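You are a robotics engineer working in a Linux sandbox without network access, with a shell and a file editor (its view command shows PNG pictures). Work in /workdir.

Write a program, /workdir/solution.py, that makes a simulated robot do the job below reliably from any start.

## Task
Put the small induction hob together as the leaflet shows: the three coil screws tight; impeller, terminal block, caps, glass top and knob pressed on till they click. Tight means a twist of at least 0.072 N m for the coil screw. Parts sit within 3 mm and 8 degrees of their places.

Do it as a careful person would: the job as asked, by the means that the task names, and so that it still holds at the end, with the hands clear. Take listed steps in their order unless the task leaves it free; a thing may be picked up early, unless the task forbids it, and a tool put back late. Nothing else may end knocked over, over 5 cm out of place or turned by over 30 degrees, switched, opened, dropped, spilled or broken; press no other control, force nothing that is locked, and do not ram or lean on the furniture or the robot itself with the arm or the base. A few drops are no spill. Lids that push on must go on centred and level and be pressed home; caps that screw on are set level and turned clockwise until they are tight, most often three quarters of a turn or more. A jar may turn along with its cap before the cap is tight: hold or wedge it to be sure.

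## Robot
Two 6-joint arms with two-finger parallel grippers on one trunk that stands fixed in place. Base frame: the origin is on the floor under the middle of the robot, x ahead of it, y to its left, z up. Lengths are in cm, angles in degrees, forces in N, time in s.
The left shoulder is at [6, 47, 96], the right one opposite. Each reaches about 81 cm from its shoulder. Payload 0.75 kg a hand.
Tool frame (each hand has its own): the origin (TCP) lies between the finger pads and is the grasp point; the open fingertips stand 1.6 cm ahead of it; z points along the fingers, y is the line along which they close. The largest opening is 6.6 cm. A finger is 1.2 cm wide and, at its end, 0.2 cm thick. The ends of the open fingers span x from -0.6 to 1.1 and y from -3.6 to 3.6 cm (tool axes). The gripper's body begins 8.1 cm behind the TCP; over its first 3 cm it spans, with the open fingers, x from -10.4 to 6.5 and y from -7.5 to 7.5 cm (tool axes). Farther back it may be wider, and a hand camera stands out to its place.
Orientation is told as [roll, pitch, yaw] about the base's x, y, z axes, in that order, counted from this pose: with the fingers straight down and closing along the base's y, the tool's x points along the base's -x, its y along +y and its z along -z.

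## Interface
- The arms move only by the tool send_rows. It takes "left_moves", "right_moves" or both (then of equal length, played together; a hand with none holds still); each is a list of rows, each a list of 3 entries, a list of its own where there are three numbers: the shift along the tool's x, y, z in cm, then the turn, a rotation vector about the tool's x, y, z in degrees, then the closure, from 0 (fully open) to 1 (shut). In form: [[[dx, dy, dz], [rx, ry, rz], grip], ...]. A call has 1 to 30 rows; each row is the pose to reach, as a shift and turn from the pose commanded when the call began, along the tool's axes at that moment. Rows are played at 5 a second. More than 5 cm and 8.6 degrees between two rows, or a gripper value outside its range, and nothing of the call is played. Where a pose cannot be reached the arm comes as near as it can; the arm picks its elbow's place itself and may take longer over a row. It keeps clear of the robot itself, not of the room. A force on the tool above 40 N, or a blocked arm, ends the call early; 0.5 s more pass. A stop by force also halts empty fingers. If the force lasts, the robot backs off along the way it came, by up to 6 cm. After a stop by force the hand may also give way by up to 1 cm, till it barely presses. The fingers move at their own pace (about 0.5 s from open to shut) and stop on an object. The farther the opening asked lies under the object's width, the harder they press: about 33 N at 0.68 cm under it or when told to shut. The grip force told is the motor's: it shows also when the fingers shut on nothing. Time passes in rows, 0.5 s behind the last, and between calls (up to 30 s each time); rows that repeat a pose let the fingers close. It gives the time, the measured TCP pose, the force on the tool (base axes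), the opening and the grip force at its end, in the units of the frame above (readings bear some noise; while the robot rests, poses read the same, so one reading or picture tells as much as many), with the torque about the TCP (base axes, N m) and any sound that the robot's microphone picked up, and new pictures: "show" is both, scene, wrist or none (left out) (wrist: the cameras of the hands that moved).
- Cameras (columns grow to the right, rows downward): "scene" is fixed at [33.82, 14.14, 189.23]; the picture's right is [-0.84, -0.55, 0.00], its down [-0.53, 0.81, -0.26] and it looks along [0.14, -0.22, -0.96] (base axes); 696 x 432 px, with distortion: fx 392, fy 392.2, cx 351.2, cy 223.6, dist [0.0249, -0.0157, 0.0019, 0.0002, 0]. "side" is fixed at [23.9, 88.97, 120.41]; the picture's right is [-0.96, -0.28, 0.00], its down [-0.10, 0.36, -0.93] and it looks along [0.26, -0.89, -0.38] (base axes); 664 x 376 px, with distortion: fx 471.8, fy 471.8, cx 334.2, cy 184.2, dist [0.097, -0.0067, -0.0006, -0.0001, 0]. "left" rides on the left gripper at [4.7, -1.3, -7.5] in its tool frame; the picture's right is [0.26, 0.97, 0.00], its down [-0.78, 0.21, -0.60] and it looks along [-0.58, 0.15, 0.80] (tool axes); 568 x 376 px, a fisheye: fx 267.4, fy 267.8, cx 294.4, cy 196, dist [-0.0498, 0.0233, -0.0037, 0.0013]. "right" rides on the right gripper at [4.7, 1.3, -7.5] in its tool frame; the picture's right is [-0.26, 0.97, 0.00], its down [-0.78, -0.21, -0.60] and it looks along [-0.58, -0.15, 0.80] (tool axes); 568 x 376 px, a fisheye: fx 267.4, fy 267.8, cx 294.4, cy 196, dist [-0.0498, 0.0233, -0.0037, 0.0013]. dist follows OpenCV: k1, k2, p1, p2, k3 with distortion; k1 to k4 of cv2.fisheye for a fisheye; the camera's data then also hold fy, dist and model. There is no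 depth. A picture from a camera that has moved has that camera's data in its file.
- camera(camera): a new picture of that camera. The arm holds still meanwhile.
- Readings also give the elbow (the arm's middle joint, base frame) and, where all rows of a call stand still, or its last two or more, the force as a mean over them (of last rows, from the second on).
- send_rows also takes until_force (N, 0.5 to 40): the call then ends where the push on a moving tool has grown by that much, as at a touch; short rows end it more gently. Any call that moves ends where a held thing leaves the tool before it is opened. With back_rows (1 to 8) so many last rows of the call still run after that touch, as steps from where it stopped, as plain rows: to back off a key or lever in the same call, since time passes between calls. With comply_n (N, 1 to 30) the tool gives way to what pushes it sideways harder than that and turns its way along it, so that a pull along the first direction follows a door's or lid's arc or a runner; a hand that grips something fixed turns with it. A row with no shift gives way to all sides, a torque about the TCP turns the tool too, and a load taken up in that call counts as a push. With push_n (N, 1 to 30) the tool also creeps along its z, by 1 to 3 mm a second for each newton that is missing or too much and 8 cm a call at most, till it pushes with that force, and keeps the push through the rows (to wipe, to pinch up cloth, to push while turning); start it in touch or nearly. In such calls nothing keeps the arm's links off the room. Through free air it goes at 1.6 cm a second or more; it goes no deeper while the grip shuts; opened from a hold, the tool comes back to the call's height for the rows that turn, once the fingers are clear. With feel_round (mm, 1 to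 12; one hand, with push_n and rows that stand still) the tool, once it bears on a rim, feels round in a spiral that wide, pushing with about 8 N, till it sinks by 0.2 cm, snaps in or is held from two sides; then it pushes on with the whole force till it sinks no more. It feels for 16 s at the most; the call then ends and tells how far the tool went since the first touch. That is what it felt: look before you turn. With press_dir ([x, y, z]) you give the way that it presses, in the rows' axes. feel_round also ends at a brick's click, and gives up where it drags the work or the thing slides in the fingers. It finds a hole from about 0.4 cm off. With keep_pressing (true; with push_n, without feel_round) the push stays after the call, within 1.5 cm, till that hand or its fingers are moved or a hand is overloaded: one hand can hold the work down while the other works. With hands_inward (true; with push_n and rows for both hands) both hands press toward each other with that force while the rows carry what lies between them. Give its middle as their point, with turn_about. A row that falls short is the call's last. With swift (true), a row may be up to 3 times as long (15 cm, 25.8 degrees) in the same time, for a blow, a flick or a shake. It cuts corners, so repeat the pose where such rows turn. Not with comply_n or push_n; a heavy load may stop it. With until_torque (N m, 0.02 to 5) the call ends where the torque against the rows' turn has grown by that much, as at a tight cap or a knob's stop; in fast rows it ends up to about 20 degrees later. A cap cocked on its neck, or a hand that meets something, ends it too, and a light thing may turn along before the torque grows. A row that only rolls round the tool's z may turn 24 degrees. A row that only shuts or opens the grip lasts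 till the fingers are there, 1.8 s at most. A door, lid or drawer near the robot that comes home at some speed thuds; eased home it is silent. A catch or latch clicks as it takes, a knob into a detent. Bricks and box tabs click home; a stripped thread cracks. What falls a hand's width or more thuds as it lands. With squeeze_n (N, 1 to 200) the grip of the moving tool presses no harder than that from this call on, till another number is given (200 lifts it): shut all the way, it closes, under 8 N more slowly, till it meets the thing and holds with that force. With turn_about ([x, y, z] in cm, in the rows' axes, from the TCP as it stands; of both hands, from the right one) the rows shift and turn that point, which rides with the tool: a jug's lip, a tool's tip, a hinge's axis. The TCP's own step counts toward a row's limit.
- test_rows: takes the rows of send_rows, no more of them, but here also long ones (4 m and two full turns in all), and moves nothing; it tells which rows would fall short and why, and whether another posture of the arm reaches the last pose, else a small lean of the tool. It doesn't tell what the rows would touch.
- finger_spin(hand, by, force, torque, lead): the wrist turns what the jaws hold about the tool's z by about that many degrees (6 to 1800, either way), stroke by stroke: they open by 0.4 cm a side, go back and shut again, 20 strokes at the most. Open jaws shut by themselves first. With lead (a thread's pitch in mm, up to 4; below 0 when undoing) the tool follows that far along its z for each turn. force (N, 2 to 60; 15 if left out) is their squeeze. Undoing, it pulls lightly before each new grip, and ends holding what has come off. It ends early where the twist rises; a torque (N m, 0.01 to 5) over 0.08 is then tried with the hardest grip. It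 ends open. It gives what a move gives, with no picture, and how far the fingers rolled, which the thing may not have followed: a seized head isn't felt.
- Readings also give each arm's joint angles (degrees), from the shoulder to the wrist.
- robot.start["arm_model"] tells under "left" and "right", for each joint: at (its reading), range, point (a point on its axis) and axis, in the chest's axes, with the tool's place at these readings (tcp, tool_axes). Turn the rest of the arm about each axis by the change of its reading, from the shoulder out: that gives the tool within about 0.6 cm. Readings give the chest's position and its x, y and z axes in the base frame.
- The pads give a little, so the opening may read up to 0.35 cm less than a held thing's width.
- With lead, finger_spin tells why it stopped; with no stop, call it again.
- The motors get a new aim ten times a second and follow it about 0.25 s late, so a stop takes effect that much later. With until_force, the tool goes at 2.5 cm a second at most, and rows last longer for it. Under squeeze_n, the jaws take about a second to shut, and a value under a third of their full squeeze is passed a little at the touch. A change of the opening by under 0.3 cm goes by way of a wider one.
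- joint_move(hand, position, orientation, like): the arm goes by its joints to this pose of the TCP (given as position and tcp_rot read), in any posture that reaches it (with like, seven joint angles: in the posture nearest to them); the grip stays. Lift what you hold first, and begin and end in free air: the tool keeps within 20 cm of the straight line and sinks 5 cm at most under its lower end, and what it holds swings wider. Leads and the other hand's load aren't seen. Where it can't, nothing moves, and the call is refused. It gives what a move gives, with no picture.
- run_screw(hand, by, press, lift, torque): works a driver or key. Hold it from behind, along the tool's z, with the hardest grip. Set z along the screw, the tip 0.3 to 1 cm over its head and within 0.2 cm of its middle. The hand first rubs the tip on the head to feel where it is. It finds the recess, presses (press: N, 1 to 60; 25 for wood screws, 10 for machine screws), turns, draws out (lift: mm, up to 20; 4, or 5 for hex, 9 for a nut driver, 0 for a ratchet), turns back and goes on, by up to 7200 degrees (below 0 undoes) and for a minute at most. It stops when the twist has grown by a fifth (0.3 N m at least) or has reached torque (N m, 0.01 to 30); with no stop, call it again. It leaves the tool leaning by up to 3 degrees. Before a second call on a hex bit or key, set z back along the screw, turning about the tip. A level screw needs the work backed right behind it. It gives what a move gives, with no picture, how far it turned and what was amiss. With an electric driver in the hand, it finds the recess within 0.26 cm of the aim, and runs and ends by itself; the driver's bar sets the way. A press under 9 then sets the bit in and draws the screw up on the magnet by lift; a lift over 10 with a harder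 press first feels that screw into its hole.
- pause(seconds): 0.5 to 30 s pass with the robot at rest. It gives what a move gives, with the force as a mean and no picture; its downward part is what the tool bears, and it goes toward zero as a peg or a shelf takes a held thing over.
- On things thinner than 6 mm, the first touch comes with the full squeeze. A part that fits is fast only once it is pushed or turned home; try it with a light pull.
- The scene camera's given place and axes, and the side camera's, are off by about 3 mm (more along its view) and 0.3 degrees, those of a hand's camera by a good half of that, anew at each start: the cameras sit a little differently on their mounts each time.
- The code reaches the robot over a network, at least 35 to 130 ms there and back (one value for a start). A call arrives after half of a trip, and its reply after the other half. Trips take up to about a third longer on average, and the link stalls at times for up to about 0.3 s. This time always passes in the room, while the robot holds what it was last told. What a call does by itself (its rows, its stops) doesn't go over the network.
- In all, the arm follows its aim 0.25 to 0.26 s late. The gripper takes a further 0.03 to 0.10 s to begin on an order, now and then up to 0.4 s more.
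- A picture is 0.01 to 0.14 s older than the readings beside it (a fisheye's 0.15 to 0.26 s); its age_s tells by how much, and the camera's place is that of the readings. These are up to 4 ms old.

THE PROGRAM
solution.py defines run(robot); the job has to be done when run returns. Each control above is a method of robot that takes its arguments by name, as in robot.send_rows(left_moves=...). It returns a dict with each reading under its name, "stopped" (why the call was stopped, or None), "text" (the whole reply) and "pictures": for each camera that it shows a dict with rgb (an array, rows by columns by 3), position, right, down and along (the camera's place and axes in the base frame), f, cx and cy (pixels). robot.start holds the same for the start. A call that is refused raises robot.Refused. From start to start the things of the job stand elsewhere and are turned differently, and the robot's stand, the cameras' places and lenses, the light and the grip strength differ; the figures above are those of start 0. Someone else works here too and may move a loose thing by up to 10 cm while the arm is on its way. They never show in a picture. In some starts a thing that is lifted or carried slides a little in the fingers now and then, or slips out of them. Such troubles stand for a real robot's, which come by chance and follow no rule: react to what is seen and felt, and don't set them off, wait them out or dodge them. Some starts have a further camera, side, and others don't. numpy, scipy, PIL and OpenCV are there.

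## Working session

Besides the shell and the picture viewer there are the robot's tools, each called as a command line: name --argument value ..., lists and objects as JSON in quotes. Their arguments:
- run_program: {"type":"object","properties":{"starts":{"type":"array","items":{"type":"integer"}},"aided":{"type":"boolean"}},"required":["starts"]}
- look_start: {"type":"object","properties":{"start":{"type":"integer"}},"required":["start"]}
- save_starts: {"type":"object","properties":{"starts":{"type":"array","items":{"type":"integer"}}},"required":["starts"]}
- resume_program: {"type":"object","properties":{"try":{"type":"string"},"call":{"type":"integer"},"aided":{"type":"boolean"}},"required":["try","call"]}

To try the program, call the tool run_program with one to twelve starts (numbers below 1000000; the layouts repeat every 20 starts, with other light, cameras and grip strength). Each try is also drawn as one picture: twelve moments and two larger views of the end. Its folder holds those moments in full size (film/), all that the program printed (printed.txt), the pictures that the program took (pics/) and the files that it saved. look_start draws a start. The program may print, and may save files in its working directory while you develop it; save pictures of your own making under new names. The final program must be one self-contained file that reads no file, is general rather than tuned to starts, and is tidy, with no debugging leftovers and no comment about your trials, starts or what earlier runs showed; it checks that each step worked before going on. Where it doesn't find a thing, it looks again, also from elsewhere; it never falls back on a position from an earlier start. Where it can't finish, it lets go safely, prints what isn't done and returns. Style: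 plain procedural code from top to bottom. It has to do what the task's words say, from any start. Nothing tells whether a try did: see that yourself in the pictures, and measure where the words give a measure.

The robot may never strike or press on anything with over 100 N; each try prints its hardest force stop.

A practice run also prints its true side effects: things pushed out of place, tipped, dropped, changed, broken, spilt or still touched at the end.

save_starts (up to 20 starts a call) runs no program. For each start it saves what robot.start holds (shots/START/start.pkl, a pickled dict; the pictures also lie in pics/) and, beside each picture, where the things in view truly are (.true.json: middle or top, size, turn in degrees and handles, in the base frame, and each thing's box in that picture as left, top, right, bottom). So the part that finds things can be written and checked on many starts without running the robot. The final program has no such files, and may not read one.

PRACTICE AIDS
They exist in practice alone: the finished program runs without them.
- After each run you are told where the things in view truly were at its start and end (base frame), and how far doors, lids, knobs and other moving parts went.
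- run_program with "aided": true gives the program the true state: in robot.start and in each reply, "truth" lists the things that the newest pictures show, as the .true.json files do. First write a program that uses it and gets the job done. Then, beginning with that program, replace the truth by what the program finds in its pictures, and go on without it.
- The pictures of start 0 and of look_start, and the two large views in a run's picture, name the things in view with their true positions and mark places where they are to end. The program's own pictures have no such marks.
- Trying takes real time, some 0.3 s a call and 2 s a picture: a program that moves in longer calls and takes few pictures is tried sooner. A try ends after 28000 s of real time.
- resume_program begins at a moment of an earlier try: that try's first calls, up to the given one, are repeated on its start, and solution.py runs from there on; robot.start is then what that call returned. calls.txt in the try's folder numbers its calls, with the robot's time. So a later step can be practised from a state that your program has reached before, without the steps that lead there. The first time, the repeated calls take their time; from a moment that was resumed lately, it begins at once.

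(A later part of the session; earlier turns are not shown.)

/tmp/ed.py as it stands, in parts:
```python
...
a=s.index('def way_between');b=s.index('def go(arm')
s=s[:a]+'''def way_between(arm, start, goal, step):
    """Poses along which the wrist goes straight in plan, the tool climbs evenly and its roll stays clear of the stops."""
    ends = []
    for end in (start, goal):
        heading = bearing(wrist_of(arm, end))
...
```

```bash
cd /workdir && cat src/f_plan.py src/h_fit.py
```

```text
# ----------------------------------------------------------------------------
# Planning: how to hold each part, and where the base has to stand for it
# ----------------------------------------------------------------------------

LEANS = np.array([0, 8, 14, 20, 25, 30, 35])
BASE_PLAN = [block(0, 0, 14.5, 12, 0, WALL.top)]

# Gripper's body, hand camera and bracket: least and most x, half width, and nearest z in the tool's frame.
BODY = [(-3.5, 3.5, 7.5, -8.1), (2.5, 6.8, 3.5, -7.0), (-10.4, -3, 2.6, -8.5)]

# take: the tool in the part's frame as it is picked up; put: the same as it is set in.
Way = namedtuple("Way", "arm grip take put cost")


@functools.cache
def hand_cloud(gap):
    corners = finger_sections(gap, np.arange(FINGER[0, 0], FINGER[-1, 0], -0.35))
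    points = [corners.reshape(-1, 3), ((corners + corners[:, :, [1, 3, 0, 2]]) / 2).reshape(-1, 3)]
    for x0, x1, half, z in BODY:
        points.append(list(itertools.product(np.linspace(x0, x1, 6), np.arange(-half, half + 0.1, half / round(half)), (z, z - 2.5))))
    return np.vstack(points)


def clearance(poses, gap, things):
    """Room to spare round the hand at each pose; the farther from the fingertips, the more is asked for."""
    cloud = hand_cloud(gap)
    margins = np.minimum(0.12 * (FINGERTIP[2] - cloud[:, 2]), 0.6)
    points = cloud @ poses[:, :3, :3].swapaxes(1, 2) + poses[:, None, :3, 3]
    room = np.ones(points.shape[:2])
    for thing in things:
        local = carry(inv(thing.pose), points)
        near = (local[..., 2] < max(solid.z1 for solid in thing.shape) + 1.5) & (norm(local[..., :2], axis=-1) < radius_of(thing.shape) + 1.5)
        room[near] = np.minimum(room[near], distance_to(thing.shape, local[near]))
    return (room - margins).min(1)


def radius_of(shape):
    return max(norm(outline(solid)[0], axis=1).max() for solid in shape)


def strain(arm, poses):
    """How awkward it is for an arm to work at each pose: stretched out, or with the wrist rolled far or nearly straight."""
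    wrists = wrist_of(arm, poses)
    stretch = norm(wrists, axis=-1)
    roll = abs(wrap(bearing(poses[..., :2, 1].T) - 90 - bearing(wrists.T))).T
    outward = (poses[..., :2, 2] * wrists[..., :2]).sum(-1) / norm(wrists[..., :2], axis=-1)
    bend = np.degrees(np.arccos(outward) + np.arcsin(wrists[..., 2] / stretch) - np.arccos(np.minimum(stretch / REACH, 1)))
    cost = (np.maximum(stretch - 54, 0) / 3) ** 2 + np.maximum(stretch - 58, 0) ** 2
    cost += (roll / 150) ** 2 + (np.maximum(30 - bend, 0) / 10) ** 2
    return np.where((stretch < REACH - 0.3) & (roll < 155) & (bend > 14), cost, np.inf)


def distance_in_plan(plan, poses, points):
    points = points[np.unique((points[:, :2] / 0.6).round(), axis=0, return_index=True)[1]]
    plan = [solid._replace(z0=-99, z1=99) for solid in plan]
    return np.concatenate([distance_to(plan, (points - some[:, None, :3, 3]) @ some[:, :3, :3]).min(1)
                           for some in np.array_split(poses, len(poses) // 1000 + 1)])


def room_for(plan, poses, things):
    """How far a shape stays from the things, seen from above, at each of its poses."""
    room = np.full(len(poses), np.inf)
    for thing in things:
        points = np.vstack([outline(solid)[0] for solid in thing.shape if "o" in solid.use])
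        points = carry(thing.pose, np.insert(points, 2, 0, axis=1))
        points = points[cdist(points[:, :2], poses[:, :2, 3]).min(1) < radius_of(plan) + 2]
        if len(points):
            room = np.minimum(room, distance_in_plan(plan, poses, points))
    return room


def inside_board(points):
    """How far points lie inside the board's rim."""
    return (BOARD[0][2:4] - abs(carry(inv(bench.board.pose), points)[..., :2])).min(-1)


def stands_firm(poses):
    """Whether the base has all its feet on the board."""
    feet = np.array([(x, y, 0) for x in (12.7, -12.7) for y in (10.3, -10.3)])
    return (inside_board(feet @ poses[:, :3, :3].swapaxes(1, 2) + poses[:, None, :3, 3]) > -0.2).all(1)


def lying_about():
    """All that is on the board beside the hob."""
    return [thing for thing in bench.things if thing is not bench.base] + bench.rests


def pose_grid(xs, ys, yaws):
    return np.array([shift(x, y) @ turn(z=yaw) for x, y, yaw in itertools.product(xs, ys, yaws)])


def turning_place():
    """Where the base can turn right round, well clear of the things and hanging least over the board's rim."""
    places = bench.home @ pose_grid(np.arange(-8, 8, 0.25), np.arange(-8, 8, 0.25), [0])
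    rooms = np.array([room_for([drum(0, 0, radius_of(BASE_PLAN), 0, 1)], places, [thing]) for thing in lying_about()])
    merit = 10 * np.minimum(rooms.min(0), 0.8) + 0.4 * np.minimum(rooms, 2).sum(0)
    merit += inside_board(places[:, :3, 3]) - 0.1 * norm((places - bench.home)[:, :2, 3], axis=1)
    return places[merit.argmax(), :3, 3]


def grasp(point, yaw, lean):
    """The tool in a part's frame, with the lowest corner of the fingertips at a point's height."""
    sine = np.sin(np.radians(lean))
    return hand_at(np.add(point, (*polar(min(1.2 * sine, 0.3), yaw), 0.53 * sine)), yaw, lean)


def ways_to_fit(part, seat, hob, loose):
    """All the ways to hold a part that are clear both where it lies and at its seat among the hob's parts."""
    ways = []
    for grip in KINDS[part.name].grips:
        for lean in LEANS[LEANS <= grip.lean]:
            grasps = np.array([grasp(grip.tip, yaw, lean) for yaw in grip.yaws or ALL_ROUND])
            room_here = clearance(part.pose @ grasps, grip.opening, loose)
            room_there = clearance(seat @ grasps, grip.opening, [thing_at(hob, np.eye(4))])
            for arm in arms.values():
                costs = np.where(room_here > 0, strain(arm, part.pose @ grasps), np.inf) + (lean / 18) ** 2 + norm(grip.tip[:2])
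                for i in np.flatnonzero(room_there > 0):
                    k = i if grip.yaws else costs.argmin()
                    if costs[k] < np.inf:
                        ways.append(Way(arm, grip, grasps[k], grasps[i], costs[k]))
    return ways


def costs_of(ways, part, seat, stations, margin):
    """The cost of each way (rows) with the base at each station (columns), where its wall may bar the pick."""
    costs = np.full((len(ways) + 1, len(stations)), np.inf)
    for row, way in zip(costs, ways):
        row[:] = way.cost + strain(way.arm, stations @ seat @ way.put)
        close = (row < np.inf) & (norm((stations - part.pose)[:, :2, 3], axis=1) < 35)
        points = carry(part.pose @ way.take, hand_cloud(way.grip.opening))
        points = points[points[:, 2] < level() + WALL.top + 0.6]
        row[close] += np.where(distance_in_plan(BASE_PLAN, stations[close], points) < margin, np.inf, 0)
    return costs


def driving_lean(arm, heads):
    """How far the driver has to lean for the arm to reach screw heads at these points."""
    length = HAND + BELLY + 0.5
    wrists = heads + (0, 0, length) - arm.shoulder - arm.errors[6:9]
    return np.degrees(np.maximum(norm(wrists[..., :2], axis=-1) - np.sqrt(57.6 ** 2 - wrists[..., 2] ** 2), 0) / length)


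def next_of(name, things):
    """Of the things of a kind, the one that is most in the base's way."""
    return min((thing for thing in things if thing.name == name), key=lambda thing: norm((thing.pose - bench.home)[:3, 3]))


def nearest_arm(thing):
    return min(arms.values(), key=lambda arm: norm(thing.pose[:3, 3] - arm.shoulder))


def plan_stations(steps):
    """The base's pose for each of the steps that makes the whole of them easiest, counting its moves."""
    middle = turning_place()
    offsets = pose_grid(np.arange(-11, 3, 0.5), np.arange(-12, 12, 0.5), range(0, 360, 30))
    stations = shift(*middle) @ turn(z=yaw_of(bench.home)) @ offsets
    stations = np.array([bench.base.pose, *[pose for pose in stations[stands_firm(stations)] if not is_near(pose, bench.base.pose, 1)]])
    loose = lying_about()
    hob = bench.base.shape
    free = {id(thing): room_for(BASE_PLAN, stations, [thing]) > 0.45 for thing in loose}
    yaws = np.array([yaw_of(station) for station in stations]).round()
    tables = []
    for name, place, how in steps:
        usable = np.all(list(free.values()), axis=0)
        usable[0] = True
        loose = [thing for thing in loose if id(thing) in free]
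        part = next_of(name, loose)
        if how == "drive":
            leans = driving_lean(nearest_arm(part), (stations @ (*place, 1))[:, :3])
            tables.append(np.where(usable, np.where(leans < 8, (leans / 3.6) ** 2, 100), 1e3))
            continue
        costs = np.full(len(stations), 1e3)
        ways = ways_to_fit(part, shift(*place), hob, loose)
        costs[usable] = costs_of(ways, part, shift(*place), stations[usable], 1.2).min(0).clip(0, 100)
        tables.append(costs)
        hob = hob + moved(part.shape, *place)
        del free[id(part)]
    ahead, choices = np.zeros(len(stations)), []
    for costs in tables[::-1]:
        here = costs + ahead
        ahead, choice = here.copy(), np.arange(len(stations))
        for yaw in set(yaws):
            elsewhere = here + 1.5 + abs(wrap(yaws - yaw)) / 30
            better = (yaws == yaw) & (here > elsewhere.min())
            ahead[better], choice[better] = elsewhere.min(), elsewhere.argmin()
        choices.append(choice)
    return stations[list(itertools.accumulate(choices[::-1], lambda at, choice: choice[at], initial=0))[1:]]


# ----------------------------------------------------------------------------
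# Picking parts up and setting them in
# ----------------------------------------------------------------------------

# Where a seat may truly lie, beside the place that the pictures give.
SPOTS = 0.05 * np.array(list(itertools.product(range(-7, 8), repeat=2)))


def refit_part(part, views, spread):
    before = part.pose
    support = refit(part, views, np.multiply(spread, (1, 1, 1, 1, 1, bool(KINDS[part.name].period) + 1e-4)), bench.things + bench.rests)
    note("refit", part.name, round(support, 2), six_of(inv(before) @ part.pose))
    return support


def stood_up(pose, point):
    """A pose, turned upright about one of its points."""
    return shift(*carry(pose, point)) @ turn(z=yaw_of(pose)) @ inv(shift(*point))


def pick_up(part, arm, grip, hold):
    """Look closely where a part is, grip it, a little higher if the jaws meet its rest, and lift it;
    a round one that leans is first drawn upright in a loose grip."""
    leaning = not KINDS[part.name].period and tilt_of(part.pose)

    def gripping_pose():
        return (stood_up(part.pose, grip.tip) if leaning else part.pose) @ hold

    arm.grip = closure(grip.opening)
    travel({arm.name: shift(z=3.5) @ gripping_pose()})
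    if refit_part(part, [look(arm)], FLAT) < 0.4:
        raise Setback(f"the {part.name} is not where it was")
    goal = gripping_pose()
    learn_lead(arm)
    go(arm, shift(z=2) @ goal, 1.5)
    for heights in (1.5, 0.9, 0.4, 0), (0.4, 0), (0.4, 0):
        home_in(arm, goal, heights)
        note("at grasp", miss(arm, goal), arm.force)
        if norm(miss(arm, goal)) > 0.35:
            raise Setback(f"the fingers landed on the {part.name}")
        set_gap([arm], 0, 6)
        note("soft", arm.gap, arm.grip_force)
        if arm.gap < grip.width + 0.4:
            break
        set_gap([arm], grip.opening)
        goal = shift(z=0.1) @ goal
    if leaning > 10:
        goal = stood_up(part.pose, (0, 0, 0)) @ hold
        home_in(arm, goal, (0,))
    set_gap([arm], 0)
    note("closed", miss(arm, goal), arm.gap)
    if abs(arm.gap - grip.width) > 0.15:
        raise Setback(f"the fingers missed the {part.name}")
    arm.cargo, arm.held = part, shift(*-(miss(arm, goal) @ goal[:3, :3]) * (1, 0, 1)) @ inv(hold)
    arm.aim = arm.q
    creep(arm, shift(z=0.8) @ arm.pose)
    go(arm, shift(z=3) @ goal, 0.7)


def see_in_hand(arm, part):
    """Correct a held part's pose, as it can shift and swing between the pads; gives the view with the part masked."""
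    view, pivot = look(arm), shift(*FINGERTIP - (0, 0, 0.4))
    loose = KINDS[part.name].period > 0

    def fit(slip, sink, sway, swing, handicap):
        def arrange(numbers):
            part.pose = view.tool.pose @ pivot @ nudge(numbers) @ turn(y=swing) @ inv(pivot) @ arm.held

        arrange(np.zeros(6))
        adjust([sighting(view, part, bench.things)], arrange, (slip, 0.03, sink, 0.3 + loose, sway, 0.01 + 2 * loose))
        return support_of([sighting(view, part, bench.things)]) - handicap, part.pose

    if part.name == "screw":
        fits = [fit(0.12, 0.08, 4, swing, abs(swing) / 250) for swing in range(-20, 21, 10)]
    else:
        fits = [fit(0.15, 0.08, 1 + 3 * loose, 0, 0), fit(0.5, 0.4, 6, 0, 0.12)]
    support, part.pose = max(fits, key=lambda fit: fit[0])
    note("in hand", round(support, 2), six_of(inv(view.tool.pose @ pivot) @ part.pose @ inv(arm.held) @ pivot), np.array([fit[0] for fit in fits]))
    arm.held = inv(view.tool.pose) @ part.pose
    if support < 0.25:
        raise Setback(f"the {part.name} is not seen in the hand")
    return blank_out([view], [part])[0]


def press(arm, catches):
    """Press down harder and harder till more than so many catches hold."""
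    for force in (8, 13, 18, 23):
        if link.catches <= catches:
            arm.load = np.array([0, 0, -force])
            follow({arm.name: [shift(z=min(miss(arm, aimed(arm))[2], 0) - 0.04) @ aimed(arm)] * 2})
            note("press", force, tip_of(arm.pose), arm.force, link.catches - catches)
    arm.load = np.zeros(3)


def press_on(point):
    """Press with shut fingers on a point of the hob, if a hand gets there."""
    base, catches = bench.base, link.catches
    yaws, leans = np.transpose(list(itertools.product(ALL_ROUND, LEANS)))
    holds = np.array([grasp(point, yaw, lean) for yaw, lean in zip(yaws, leans)])
    clear = clearance(shift(z=0.2) @ base.pose @ holds, 0, bench.things) > 0
    costs = {hand: np.where(clear, strain(arm, base.pose @ holds) + (leans / 18) ** 2, np.inf) for hand, arm in arms.items()}
    hand = min(costs, key=lambda hand: costs[hand].min())
    if costs[hand].min() < np.inf:
        arm, hold = arms[hand], holds[costs[hand].argmin()]
        arm.grip = 1.0
        travel({hand: shift(z=3) @ base.pose @ hold})
        confirm(base, [look(arm)])
        home_in(arm, base.pose @ hold, (2.2, 1.4, 0.8))
        lower(arm, base.pose @ hold)
        press(arm, catches)
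        let_go([arm], 0)


def mend_catches():
    """Press the caps home again if a catch has been heard to pop."""
    for name, place, _ in STEPS:
        if name == "cap" and link.catches < bench.catches:
            press_on(np.add(place, (0, 0, 1.2)))
    if link.catches < bench.catches:
        raise Setback("a catch has come undone")


def jiggle(arm):
    """Shake the wrist a little while the hand bears down, so that its part drops the last bit."""
    wrist, arm.load = arm.pose @ shift(z=-HAND), np.array([0, 0, -4])
    sways = [(*polar(0.3, angle), 1.5 * np.sin(np.radians(angle * 2 / 3))) for angle in range(0, 1080, 70)]
    follow({arm.name: [wrist @ turn(*sway) @ shift(z=HAND) for sway in [*sways, (0, 0, 0)]]})
    arm.load = np.zeros(3)


def seating_pose(arm, place):
    """The tool's pose that has the held part at a place, leaning about its foot as far as the arm's reach demands."""
    goal, foot = place @ inv(arm.held), shift(*place[:3, 3])
    x, y = np.degrees((within_reach(arm, goal) - goal)[:2, 3] / HAND)
    return foot @ turn(-y, x) @ inv(foot) @ goal


def hover_over(arm, part, seat):
    """Bring a held part close over its seat, looking at both on the way; gives the tool's pose that seats it."""
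    base = bench.base
    views = [see_in_hand(arm, part)]
    confirm(base, views, 0.15)
    learn_lead(arm)
    go(arm, shift(z=2.1) @ seating_pose(arm, base.pose @ seat), 1.5)
    confirm(base, [*views, see_in_hand(arm, part)], 0.15)
    mark()
    goal = seating_pose(arm, base.pose @ seat)
    askew = np.radians(tilt_of(inv(base.pose) @ goal @ arm.held)) * radius_of(part.shape)
    note("room", clearance(goal[None], arm.gap, [base]), strain(arm, goal), askew)
    if askew > 0.15 or clearance(goal[None], arm.gap, [base])[0] < -0.25 or tip_of(inv(arm.held))[2] < -0.1:
        raise Setback(f"the {part.name} has slid in the fingers")
    return goal


def likeliest(tried):
    """Where a seat most likely lies, given the spots at which the part has not gone in."""
    odds = np.exp(-0.5 * (norm(SPOTS, axis=1) / 0.12) ** 2)
    for spot in tried:
        odds *= 1 - 0.7 * np.exp(-0.5 * (norm(SPOTS - spot, axis=1) / 0.09) ** 2)
    return SPOTS[odds.argmax()]


def set_in(arm, part, seat, how):
    """Lower a held part till it sits, trying next to each spot where it does not, and press it home if it is one that clicks."""
    catches, tried = link.catches, []
    travel({arm.name: shift(z=4) @ bench.base.pose @ seat @ inv(arm.held)})
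    for _ in range(4):
        goal, heights = hover_over(arm, part, seat), (1.8, 1.4)
        for _ in range(3):
            aim = shift(*likeliest(tried)) @ goal
            home_in(arm, aim, heights)
            height = lower(arm, aim)
            if height < 0.42 and how == "click":
                press(arm, catches)
                note("seated", miss(arm, goal))
                if link.catches > catches:
                    return
            elif height < 0.42:
                jiggle(arm)
                note("seated", miss(arm, goal))
                if not KINDS[part.name].period or miss(arm, goal)[2] < 0.16 + 0.02 * len(tried):
                    return
            tried.append(miss(arm, goal)[:2])
            heights = (height + 0.7, height + 0.35)
        go(arm, shift(z=3.5) @ goal, 1)
    raise Setback(f"the {part.name} does not go in")


def sits_right(arm, part, seat, tolerance):
    """Look whether a part that has been let go sits in its place, and how it lies if it does not."""
    view = look(arm)
    part.pose = bench.base.pose @ seat
    confirm(bench.base, [view], 0.15)
    place = part.pose = bench.base.pose @ seat
    fits = [(refit_part(part, [view], (0.1, 0.1, 0.15, 2, 2, 2)) + 0.1, part.pose)]
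    if fits[0][0] < 0.65:
        for tilt in [(0, 0), *[polar(lean, angle) for lean in (15, 32) for angle in range(0, 360, 30)]]:
            part.pose = place @ shift(z=0.4) @ turn(*tilt)
            fits.append((refit(part, [view], (0.04, 0.04, 0.15, 6, 6, 1), bench.things), part.pose))
    support, part.pose = max(fits, key=lambda fit: fit[0])
    mark()
    error = six_of(inv(place) @ part.pose)
    note("sits", support, error)
    if support < 0.5:
        raise Setback(f"the {part.name} is not seen in its place")
    askew = np.radians(norm(error[3:5])) * radius_of(part.shape)
    return norm(error[:3]) < tolerance and norm(error[3:]) < (3 if KINDS[part.name].period else 8) and askew < 1.4 * tolerance


def set_down(arm, place):
    """Stand what the hand holds at a place."""
    goal = place @ inv(arm.held)
    travel({arm.name: shift(z=2) @ goal})
    home_in(arm, goal, (1.6, 1.2))
    lower(arm, goal)


def best_way(part, seat):
    """The easiest way to take a part from where it lies to a pose in the base's frame."""
    ways = ways_to_fit(part, seat, bench.base.shape, [bench.board, *bench.things, *bench.rests])
    costs = [way.cost + strain(way.arm, bench.base.pose @ seat @ way.put) for way in ways]
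    if min(costs, default=np.inf) == np.inf:
        raise Setback(f"there is no way to get the {part.name} to its place")
    return ways[np.argmin(costs)]


def fit_part(name, place, how):
    part, seat = next_of(name, bench.things), shift(*place)
    way = best_way(part, seat)
    arm = way.arm
    note("----", name, arm.name, round(tilt_of(way.take @ DOWN)), way.cost)
    source, hold, catches = part.pose @ way.take @ inv(way.put), way.take, link.catches
    for tolerance in (0.2, 0.22, 0.25, 0.3):
        pick_up(part, arm, way.grip, hold)
        arm.held = arm.held @ hold @ inv(way.put)
        try:
            set_in(arm, part, seat, how)
        except Setback:
            if arm.gap > way.grip.width / 2:
                set_down(arm, source)
            raise
        let_go([arm], way.grip.opening)
        part.pose, hold = bench.base.pose @ seat, way.put
        if link.catches > catches if how == "click" else sits_right(arm, part, seat, tolerance):
            build_in(part, place, how)
            return
        note("DOUBT")
    raise Setback(f"the {name} does not sit right")


def build_in(part, place, how):
    """From now on the part counts as a piece of the base."""
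    bench.things = [thing for thing in bench.things if thing is not part]
    bench.base.shape = bench.base.shape + moved(part.shape, *place)
    bench.catches += how == "click"
```

```bash
cd /workdir && python - <<'E'
import cv2,glob,numpy as np
ims=[cv2.imread(sorted(glob.glob(f'runs/066_start{s}/film/*'))[-1]) for s in (49,51)]
print([i.shape for i in ims])
cv2.imwrite('/tmp/a.png',np.vstack([cv2.resize(i,None,fx=1.5,fy=1.5) for i in ims]))
E
```

```text
[(400, 640, 3), (400, 640, 3)]
```

View /tmp/a.png

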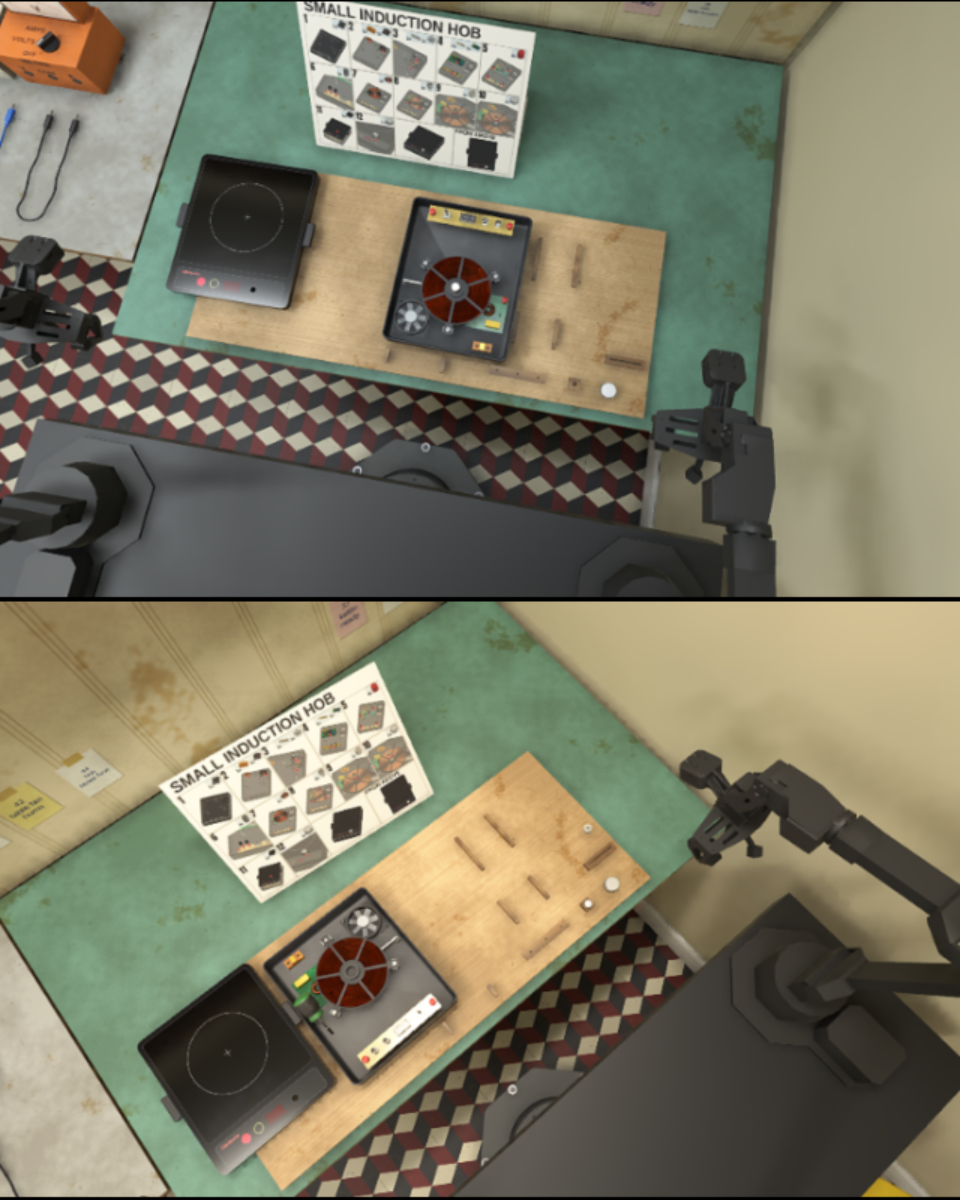

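```bash
cd /workdir && sed -n 755,768p runs/066_start49/notes.txt | cut -c1-200; python dev/show.py 066:49 3 0 1 241n 242n 243n 254n 255n 256n 257n 250n 251n
```

```text
2884 c1824 v240 STATE t23 07:33:45 cpu 190
2884 c1824 v240 ---- driver left 0 3.35
2895 c1827 v241 refit screwdriver 0.59 [ 0.1 -0.15 0.01 0. 0. 3.25]
2900 c1832 v241 at grasp [ 0.04 -0.02 0.1 ] [-3.7 0.5 3.2]
2901 c1833 v241 soft 3.5 6.3
2902 c1834 v241 closed [ 0.21 -0.05 0.07] 3.42
2909 c1838 v241 TEST DROP aside [40.94 45.61 85.93 -0. -0.05 -0.57]
2909 c1839 v241 >> heard: thud
2910 c1840 v241 >> heard: thud, thud
2913 c1841 v241 SETBACK test drop 
2972 c1876 v253 board [ 0.07 -0.03 -0. 0. 0. -0.02]
2989 c1885 v257 stray screwdriver [0.52 0.45 0.45 0.42 0.4 0.4 0.4 0.39 0.39 0.38 0.38 0.37 0.37 0.36 0.36 0.35 0.34 0.31 0. ] [ 44.26 37.18 75.87 12.95 4.58 172.1 ]
2989 c1885 v257 find glass top [0.91 0.7 ] [59.8 36.27 75.29] [59.8 36.28 75.29]
2989 c1885 v257 find base [0.73 0.51] [56.92 -7.68 75.25] [56.91 -7.68 75.26]
```

View /tmp/a.png

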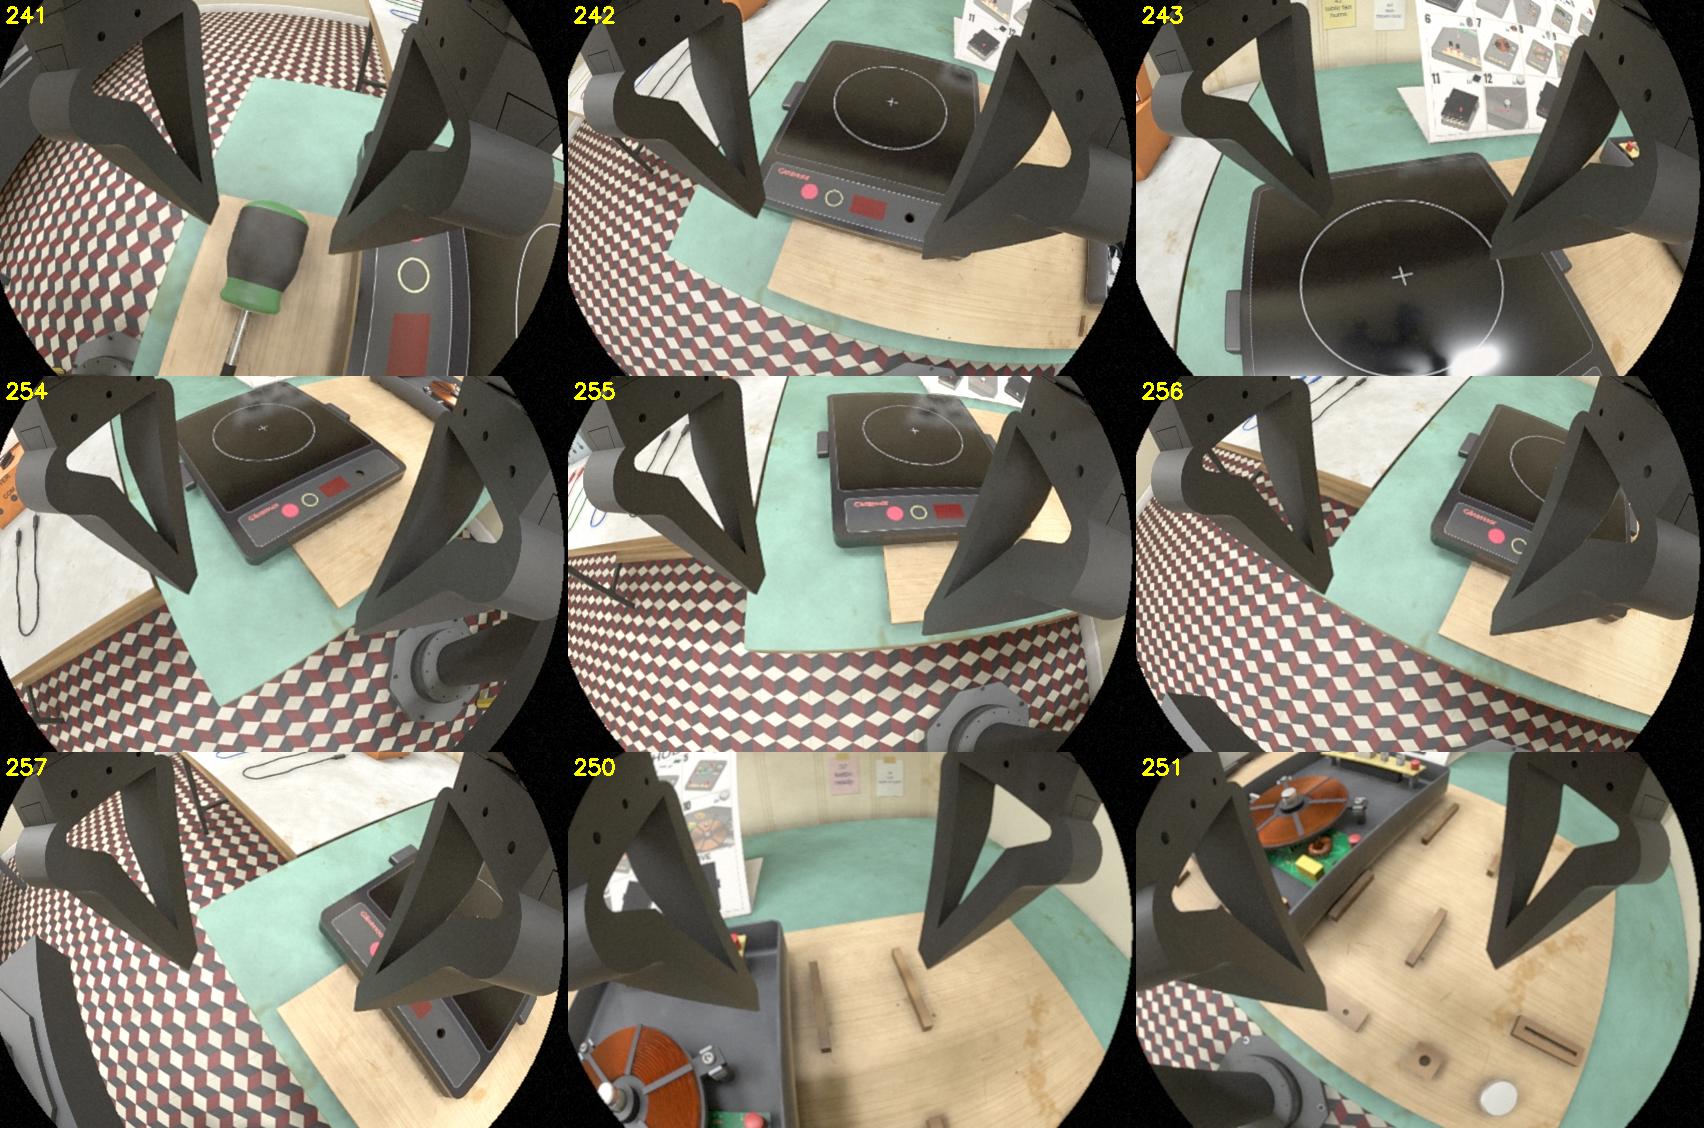

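```bash
cd /workdir && cat src/e_survey.py
```

```text
# ----------------------------------------------------------------------------
# Finding things
# ----------------------------------------------------------------------------

bench = SimpleNamespace(board=None, base=None, glass=None, things=[], rests=[], stations={}, catches=0)

# The share of a thing's edges and colour that must be seen for it to count as found.
SURE = 0.38


def thing_at(shape, pose, name=None):
    """A thing; a large one counts as stray once it may lie elsewhere than on the board."""
    return SimpleNamespace(name=name, shape=shape, pose=pose, stray=False)


def level():
    return bench.board.pose[2, 3]


def rest_pose(arm):
    return hand_at(arm.shoulder + (27, 0, 2), 0)


def find_board(view):
    """The board as the scene camera shows it; the size of the coil's disc tells its height."""
    middle = (arms["left"].shoulder + arms["right"].shoulder) / 2 + (48, 0, 0)
    discs = [best_match(COIL[:1], [view], middle - (0, 0, drop), (30, 60), [0], 0.4) for drop in np.arange(3, 40, 1.5)]
    middle[2] = max(discs, key=lambda disc: disc[0])[1][2, 3] - 1
    rough = best_match(BOARD, [view], middle, 25, np.arange(-90, 90), 0.7)[1]
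    boards = [best_match(BOARD, [view], rough[:3, 3] + (0, 0, rise), 4, yaw_of(rough) + np.arange(-2, 2.2, 0.5), 0.35)
              for rise in np.arange(-4, 4.1, 0.5)]
    return thing_at(BOARD, max(boards, key=lambda board: board[0])[1])


def viewpoint(arm, place, swing, height=11):
    """A pose from which a hand's camera sees a place, facing by a swing beside the way from the shoulder."""
    way = place[:2] - arm.shoulder[:2]
    tip = way - polar(6, bearing(way) + swing)
    lean = np.clip((norm(tip) - 48) * 1.5, -10, 14)
    tip = arm.shoulder[:2] + polar(min(norm(tip), 60), bearing(tip))
    return hand_at((*tip, level() + height), bearing(way) + swing, lean)


def board_viewpoints(arm, swing):
    """Poses from which a hand's camera covers its half of the board, from the outer end inward."""
    side = np.sign(arm.shoulder[1])
    return [viewpoint(arm, carry(bench.board.pose, (x, side * y, 0)), side * swing * (-1) ** number, 11 if number else 17)
            for number, (x, y) in enumerate(((-9, 38), (9, 36), (8, 21), (-9, 24), (-10, 8), (4, 4)))]


def working_viewpoints(arm):
    """Poses over the near side of the board in which the wrist is rolled and leaned as it is at work."""
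    side = np.sign(arm.shoulder[1])
    poses = []
    for y, swing, lean in (9, 0, 30), (11, 60, 25), (12, 135, 0), (14, -60, 25), (22, -135, 0), (36, -90, 0):
        place = carry(bench.board.pose, (-9, side * y, 10.5))
        poses.append(hand_at(place, bearing(place - arm.shoulder) - side * swing, lean))
    return poses


def look_from(arm, poses):
    """Pictures from each of these poses above the things."""
    arm.grip = 0.0
    travel({arm.name: poses[0]})
    views = [look(arm)]
    for pose in poses[1:]:
        go(arm, pose)
        views.append(look(arm))
    return views


def look_over(swing=18):
    return [view for arm in arms.values() for view in look_from(arm, board_viewpoints(arm, swing))]


def features_of(view):
    """Distinct spots in a picture laid flat on the board: their places there, rays and descriptions."""
    cell = 0.13
    corner = (*(view.pose[:2, 3] + 15 * view.pose[:2, 2] - 32), level())
    grid = grid_of(corner, (500, 500), cell)
    pixels = project(view, grid)
    usable = (sample(view.free, pixels) > 0.9) & (norm(grid - view.pose[:3, 3], axis=-1) < 42)
    grey = np.sqrt(sample(view.image, pixels, cv2.INTER_CUBIC).mean(-1).clip(0, 2)) * 180
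    spots, descriptions = cv2.SIFT_create(1500, contrastThreshold=0.006).detectAndCompute(
        grey.astype(np.uint8), cv2.erode(usable.astype(np.uint8), np.ones((9, 9))))
    places = np.array([(spot.pt[1], spot.pt[0], 0) for spot in spots]) * cell + corner
    return places, carry(inv(view.pose), places), descriptions


def align_arms(views):
    """Fit the arms' errors so that the rays to each spot that two pictures share meet; gives the spots."""
    features = [features_of(view) for view in views]
    numbers, rays = [], []
    for (i, first), (j, second) in itertools.combinations(enumerate(features), 2):
        near = (cdist(first[0], second[0]) < 8).astype(np.uint8)
        for best, *rest in filter(None, cv2.BFMatcher().knnMatch(first[2], second[2], 2, near)):
            if rest and best.distance < min(0.7 * rest[0].distance, 220):
                numbers.append((i, j))
                rays.append((first[1][best.queryIdx], second[1][best.trainIdx]))
    numbers, rays = np.transpose(numbers), np.swapaxes(rays, 0, 1)

    def crossings():
        poses = np.array([view.pose for view in views])[numbers]
        (a, b), (u, v) = poses[..., :3, 3], np.einsum("knij,knj->kni", poses[..., :3, :3], rays)
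        normal = np.cross(u, v)
        size = norm(normal, axis=1)
        return ((b - a) * normal).sum(1) / size, a + u * ((np.cross(b - a, v) * normal).sum(1) / size ** 2)[:, None]

    def misfit(errors, weights):
        set_errors(errors, views)
        return np.r_[crossings()[0] * weights, errors / np.tile(ERROR_SPREAD, 2)]

    errors = np.r_[arms["left"].errors, arms["right"].errors]
    for scale in (2, 1, 0.5, 0.3, 0.15, 0.1, 0.06, 0.06):
        weights = 1 / np.hypot(scale, crossings()[0])
        errors = least_squares(misfit, errors, args=(weights ** 2 * scale,), method="lm", ftol=1e-2).x
        set_errors(errors, views)
    gaps, spots = crossings()
    heights = spots[abs(gaps) < 0.08, 2]
    votes = (abs(heights - heights[:, None]) < 0.2).sum(1) * np.exp(-0.5 * (heights - level()) ** 2)
    bench.board.pose[2, 3] = heights[votes.argmax()]


def set_errors(numbers, views):
    for arm, errors in zip(arms.values(), numbers[:30].reshape(2, 15)):
        arm.errors = errors.copy()
    for view in views:
        place_view(view)


def calibrate(views, things, widths):
    """Fit both arms' errors, the board's height and the things' places to all the pictures at once."""
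    starts = [thing.pose for thing in things]

    def arrange(numbers):
        set_errors(numbers, views)
        for thing, start, (x, y, yaw) in zip(things, starts, numbers[31:].reshape(-1, 3)):
            thing.pose = start @ shift(x, y, numbers[30]) @ turn(z=yaw)

    numbers = np.r_[arms["left"].errors, arms["right"].errors, np.zeros(1 + 3 * len(things))]
    arrange(numbers)
    for view in views:
        mask_view(view)
    sightings = [sighting(view, thing, things) for view in views for thing in things] + [finger_sighting(view) for view in views]
    adjust(sightings, arrange, np.r_[ERROR_SPREAD, ERROR_SPREAD, np.ones(len(numbers) - 30)], widths, numbers)
    return support_of(sightings)


def blank_out(views, things):
    """Copies of the views in which these things are masked."""
    corners = np.array(list(itertools.product((1, -1), repeat=2)))[:, None]
    copies = []
    for view in views:
        free = view.free.copy()
        for thing in things:
            for solid in thing.shape:
                plan = corners * (solid.hx - solid.corner, solid.hy - solid.corner) + polar(solid.corner + 0.2, np.arange(0, 360, 20)).T
                plan = np.vstack([carry(turn(z=solid.yaw), np.insert(plan.reshape(-1, 2), 2, 0, axis=1))[:, :2] + solid[:2], outline(solid)[0]])
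                points = carry(thing.pose, np.vstack([np.insert(plan, 2, z, axis=1) for z in (solid.z0, solid.z1)]))
                points = points[(points - view.pose[:3, 3]) @ view.pose[:3, 2] > 0]
                if len(points):
                    cv2.fillConvexPoly(free, cv2.convexHull(project(view, points).round().astype(np.int32)), 0)
        copies.append(SimpleNamespace(**{**vars(view), "free": free}))
    return copies


def tint_map(tint, views, places, height):
    """How well the colour at a height above each place fits a tint, from 0 to 1."""
    board = np.dstack(plan_view(views, places[::4, ::4] * (1, 1, 0), level())[2:])
    board = np.median(board[board.min(-1) >= min(0.1, board.min(-1).max())], axis=0)
    colour = cv2.blur(np.dstack(plan_view(views, places, height)[2:]), (3, 3))
    return np.clip(np.log((colour + 0.02) / (board + 0.02)) @ tint, 0, 1)


def nearest_views(views, place, count=5):
    """The views that show a place from closest by."""
    def remoteness(view):
        return norm(view.pose[:3, 3] - place) + 20 * (1 - sample(view.free, project(view, place[None, None]))[0, 0])

    return sorted(views, key=remoteness)[:count]


def search_steps(kind):
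    """The size of the cells, and the yaws, in which a kind of thing is looked for."""
    size = max(norm(solid[:2]) + max(solid.hx, solid.hy) for solid in kind.shape if "t" in solid.use)
    cell = min(0.08 + 0.03 * size, 0.4)
    return cell, np.linspace(0, kind.period, int(np.radians(kind.period) * size / cell / 1.5) + 1, endpoint=False)


def find(alike, views):
    """The likeliest poses on the board for things of one kind; where they were last seen counts for something."""
    name, shape, kind = alike[0].name, alike[0].shape, KINDS[alike[0].name]
    cell, yaws = search_steps(kind)
    reach = abs(bench.board.pose[:2, :2]) @ BOARD[0][2:4] - 1.2
    spread = FLAT * (1, 1, 1, 1, 1, bool(kind.period) + 1e-4)
    guesses = []
    for foot in kind.feet:
        scores, places = match(shape, views, carry(bench.board.pose, (0, 0, foot)), reach, yaws, cell)
        fit = 0.4 + 0.6 * tint_map(kind.tint, views, places, shape[0].z1) if kind.tint else np.ones(places.shape[:2])
        familiar = 0.12 * np.any([norm(places - thing.pose[:3, 3], axis=-1) < 0.5 for thing in alike], axis=0)
        best = scores.max(0) * fit
        for _ in range(3 + len(alike)):
            i, j = np.unravel_index((best + familiar).argmax(), best.shape)
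            near = nearest_views(views, places[i, j])
            for flip in (0, kind.period / 2) if name in ("base", "fan frame") else (0,):
                thing = thing_at(shape, shift(*places[i, j]) @ turn(z=yaws[scores[:, i, j].argmax()] + flip))
                support = refit(thing, near, spread, [thing_at(kind.rest, thing.pose)])
                if support < 0.7 and len(kind.feet) > 1 and bench.things:
                    refit(thing, near, ASKEW)
                    support = refit(thing, near, ASKEW) - 0.05
                guesses.append((0.6 * support * fit[i, j] + 0.4 * best[i, j] + familiar[i, j], thing.pose))
            best[norm(places - places[i, j], axis=-1) < 1.2] = -1
    guesses.sort(key=lambda guess: -guess[0])
    note("find", name, np.array([sureness for sureness, _ in guesses[:len(alike) + 1]]), *[pose[:3, 3] for _, pose in guesses[:len(alike) + 1]])
    return [pose for sureness, pose in guesses[:len(alike)] if sureness > SURE]


def locate(things, views):
    """Find things on the board, kind by kind, each in what the earlier ones leave in view; gives those that are missing."""
    missing = []
    for _, alike in itertools.groupby(things, lambda thing: thing.name):
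        alike = list(alike)
        poses = find(alike, views)
        for thing, pose in zip(alike, poses):
            thing.pose = pose
        missing += alike[len(poses):]
        views = blank_out(views, alike[:len(poses)])
    return missing


def locate_surely(things, views):
    """Find things in these views and, if need be, in more from elsewhere."""
    for swing in (-18, 45):
        if not locate(things, views):
            return
        views += look_over(swing)
    missing = locate(things, views)
    if missing:
        raise Setback(f"the {missing[0].name} is nowhere to be seen")


def find_stray(thing, views):
    """Find a thing round where it last was, at any height and tilt, for it may lie on the hob or on the table."""
    cell, yaws = search_steps(KINDS[thing.name])
    shape, lie = (UPRIGHT_DRIVER, LYING) if thing is bench.driver else (thing.shape, np.eye(4))
    fits = [(0.0, thing.pose)]
    for lean, ways in (0, [0]), (12, range(0, 360, 60)), (24, range(0, 360, 30)):
        guesses = []
        for way in ways if max(fit[0] for fit in fits) < 0.7 else ():
            frame = shift(*thing.pose[:2, 3], level()) @ turn(*polar(lean, way))
            framed = [SimpleNamespace(**{**vars(view), "pose": inv(frame) @ view.pose}) for view in views]
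            for height in np.arange(BOARD[0].z0, 6 + lean / 12, 0.6):
                score, pose = best_match(thing.shape, framed, np.array([0, 0, height]), 9, yaws, cell)
                guesses.append((score, frame @ pose))
        for _, pose in sorted(guesses, key=lambda guess: -guess[0])[:6]:
            guess = thing_at(shape, pose @ lie)
            refit(guess, views, ASKEW)
            fits.append((refit(guess, views, ASKEW), guess.pose @ inv(lie)))
    support, pose = max(fits, key=lambda fit: fit[0])
    note("stray", thing.name, np.sort([fit[0] for fit in fits])[::-1], six_of(pose))
    if support > 0.52:
        thing.pose = pose
    return support > 0.52


def look_round(thing):
    """Close pictures of where a thing last was."""
    arm = nearest_arm(thing)
    return look_from(arm, [viewpoint(arm, thing.pose[:3, 3], swing, 15) for swing in (-45, -15, 15, 45)])


def square_up(poses):
    """Of the turns at which each thing looks the same, take the one nearest to its pose among these."""
    for thing, pose in zip(bench.things, poses):
        period, askew = KINDS[thing.name].period, yaw_of(inv(pose) @ thing.pose)
        thing.pose = thing.pose @ turn(z=(wrap(askew, period) if period else 0) - askew)


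def survey():
    """Look the board over with all cameras, learn the arms' errors, and find every thing."""
    for arm in arms.values():
        go_through({arm.name: [shift(z=4) @ aimed(arm), rest_pose(arm)]})
    bench.board = find_board(look())
    views = [view for arm in arms.values() for view in look_from(arm, board_viewpoints(arm, 18) + working_viewpoints(arm))]
    align_arms(views)
    yaws = yaw_of(bench.board.pose) + np.arange(-1.5, 1.6, 0.5)
    bench.board.pose = best_match(BOARD, views, bench.board.pose[:3, 3], 2.5, yaws, 0.3)[1]
    things = [thing_at(kind.shape, np.eye(4), name) for name, kind in KINDS.items() for _ in range(COUNTS.get(name, 1))]
    locate_surely(things[:3], views)
    for widths in (5, 5, 4, 4, 3, 3, 2, 2, 1.5, 1.5, 1), (2, 2, 1.5, 1.5, 1, 1, 1):
        calibrate(views, [bench.board, *things[:3]], widths)
    locate_surely(things, views)
    calibrate(views, [bench.board, *things], (2, 1.5, 1, 1))
    bench.things = things
    bench.glass, bench.base, bench.driver = (thing for thing in things if thing.name in ("glass top", "base", "screwdriver"))
    bench.home, bench.driver_home = bench.base.pose, bench.driver.pose
    square_up([bench.home] * len(things))
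    bench.rests = [thing_at(KINDS[thing.name].rest, thing.pose) for thing in things if KINDS[thing.name].rest]
```

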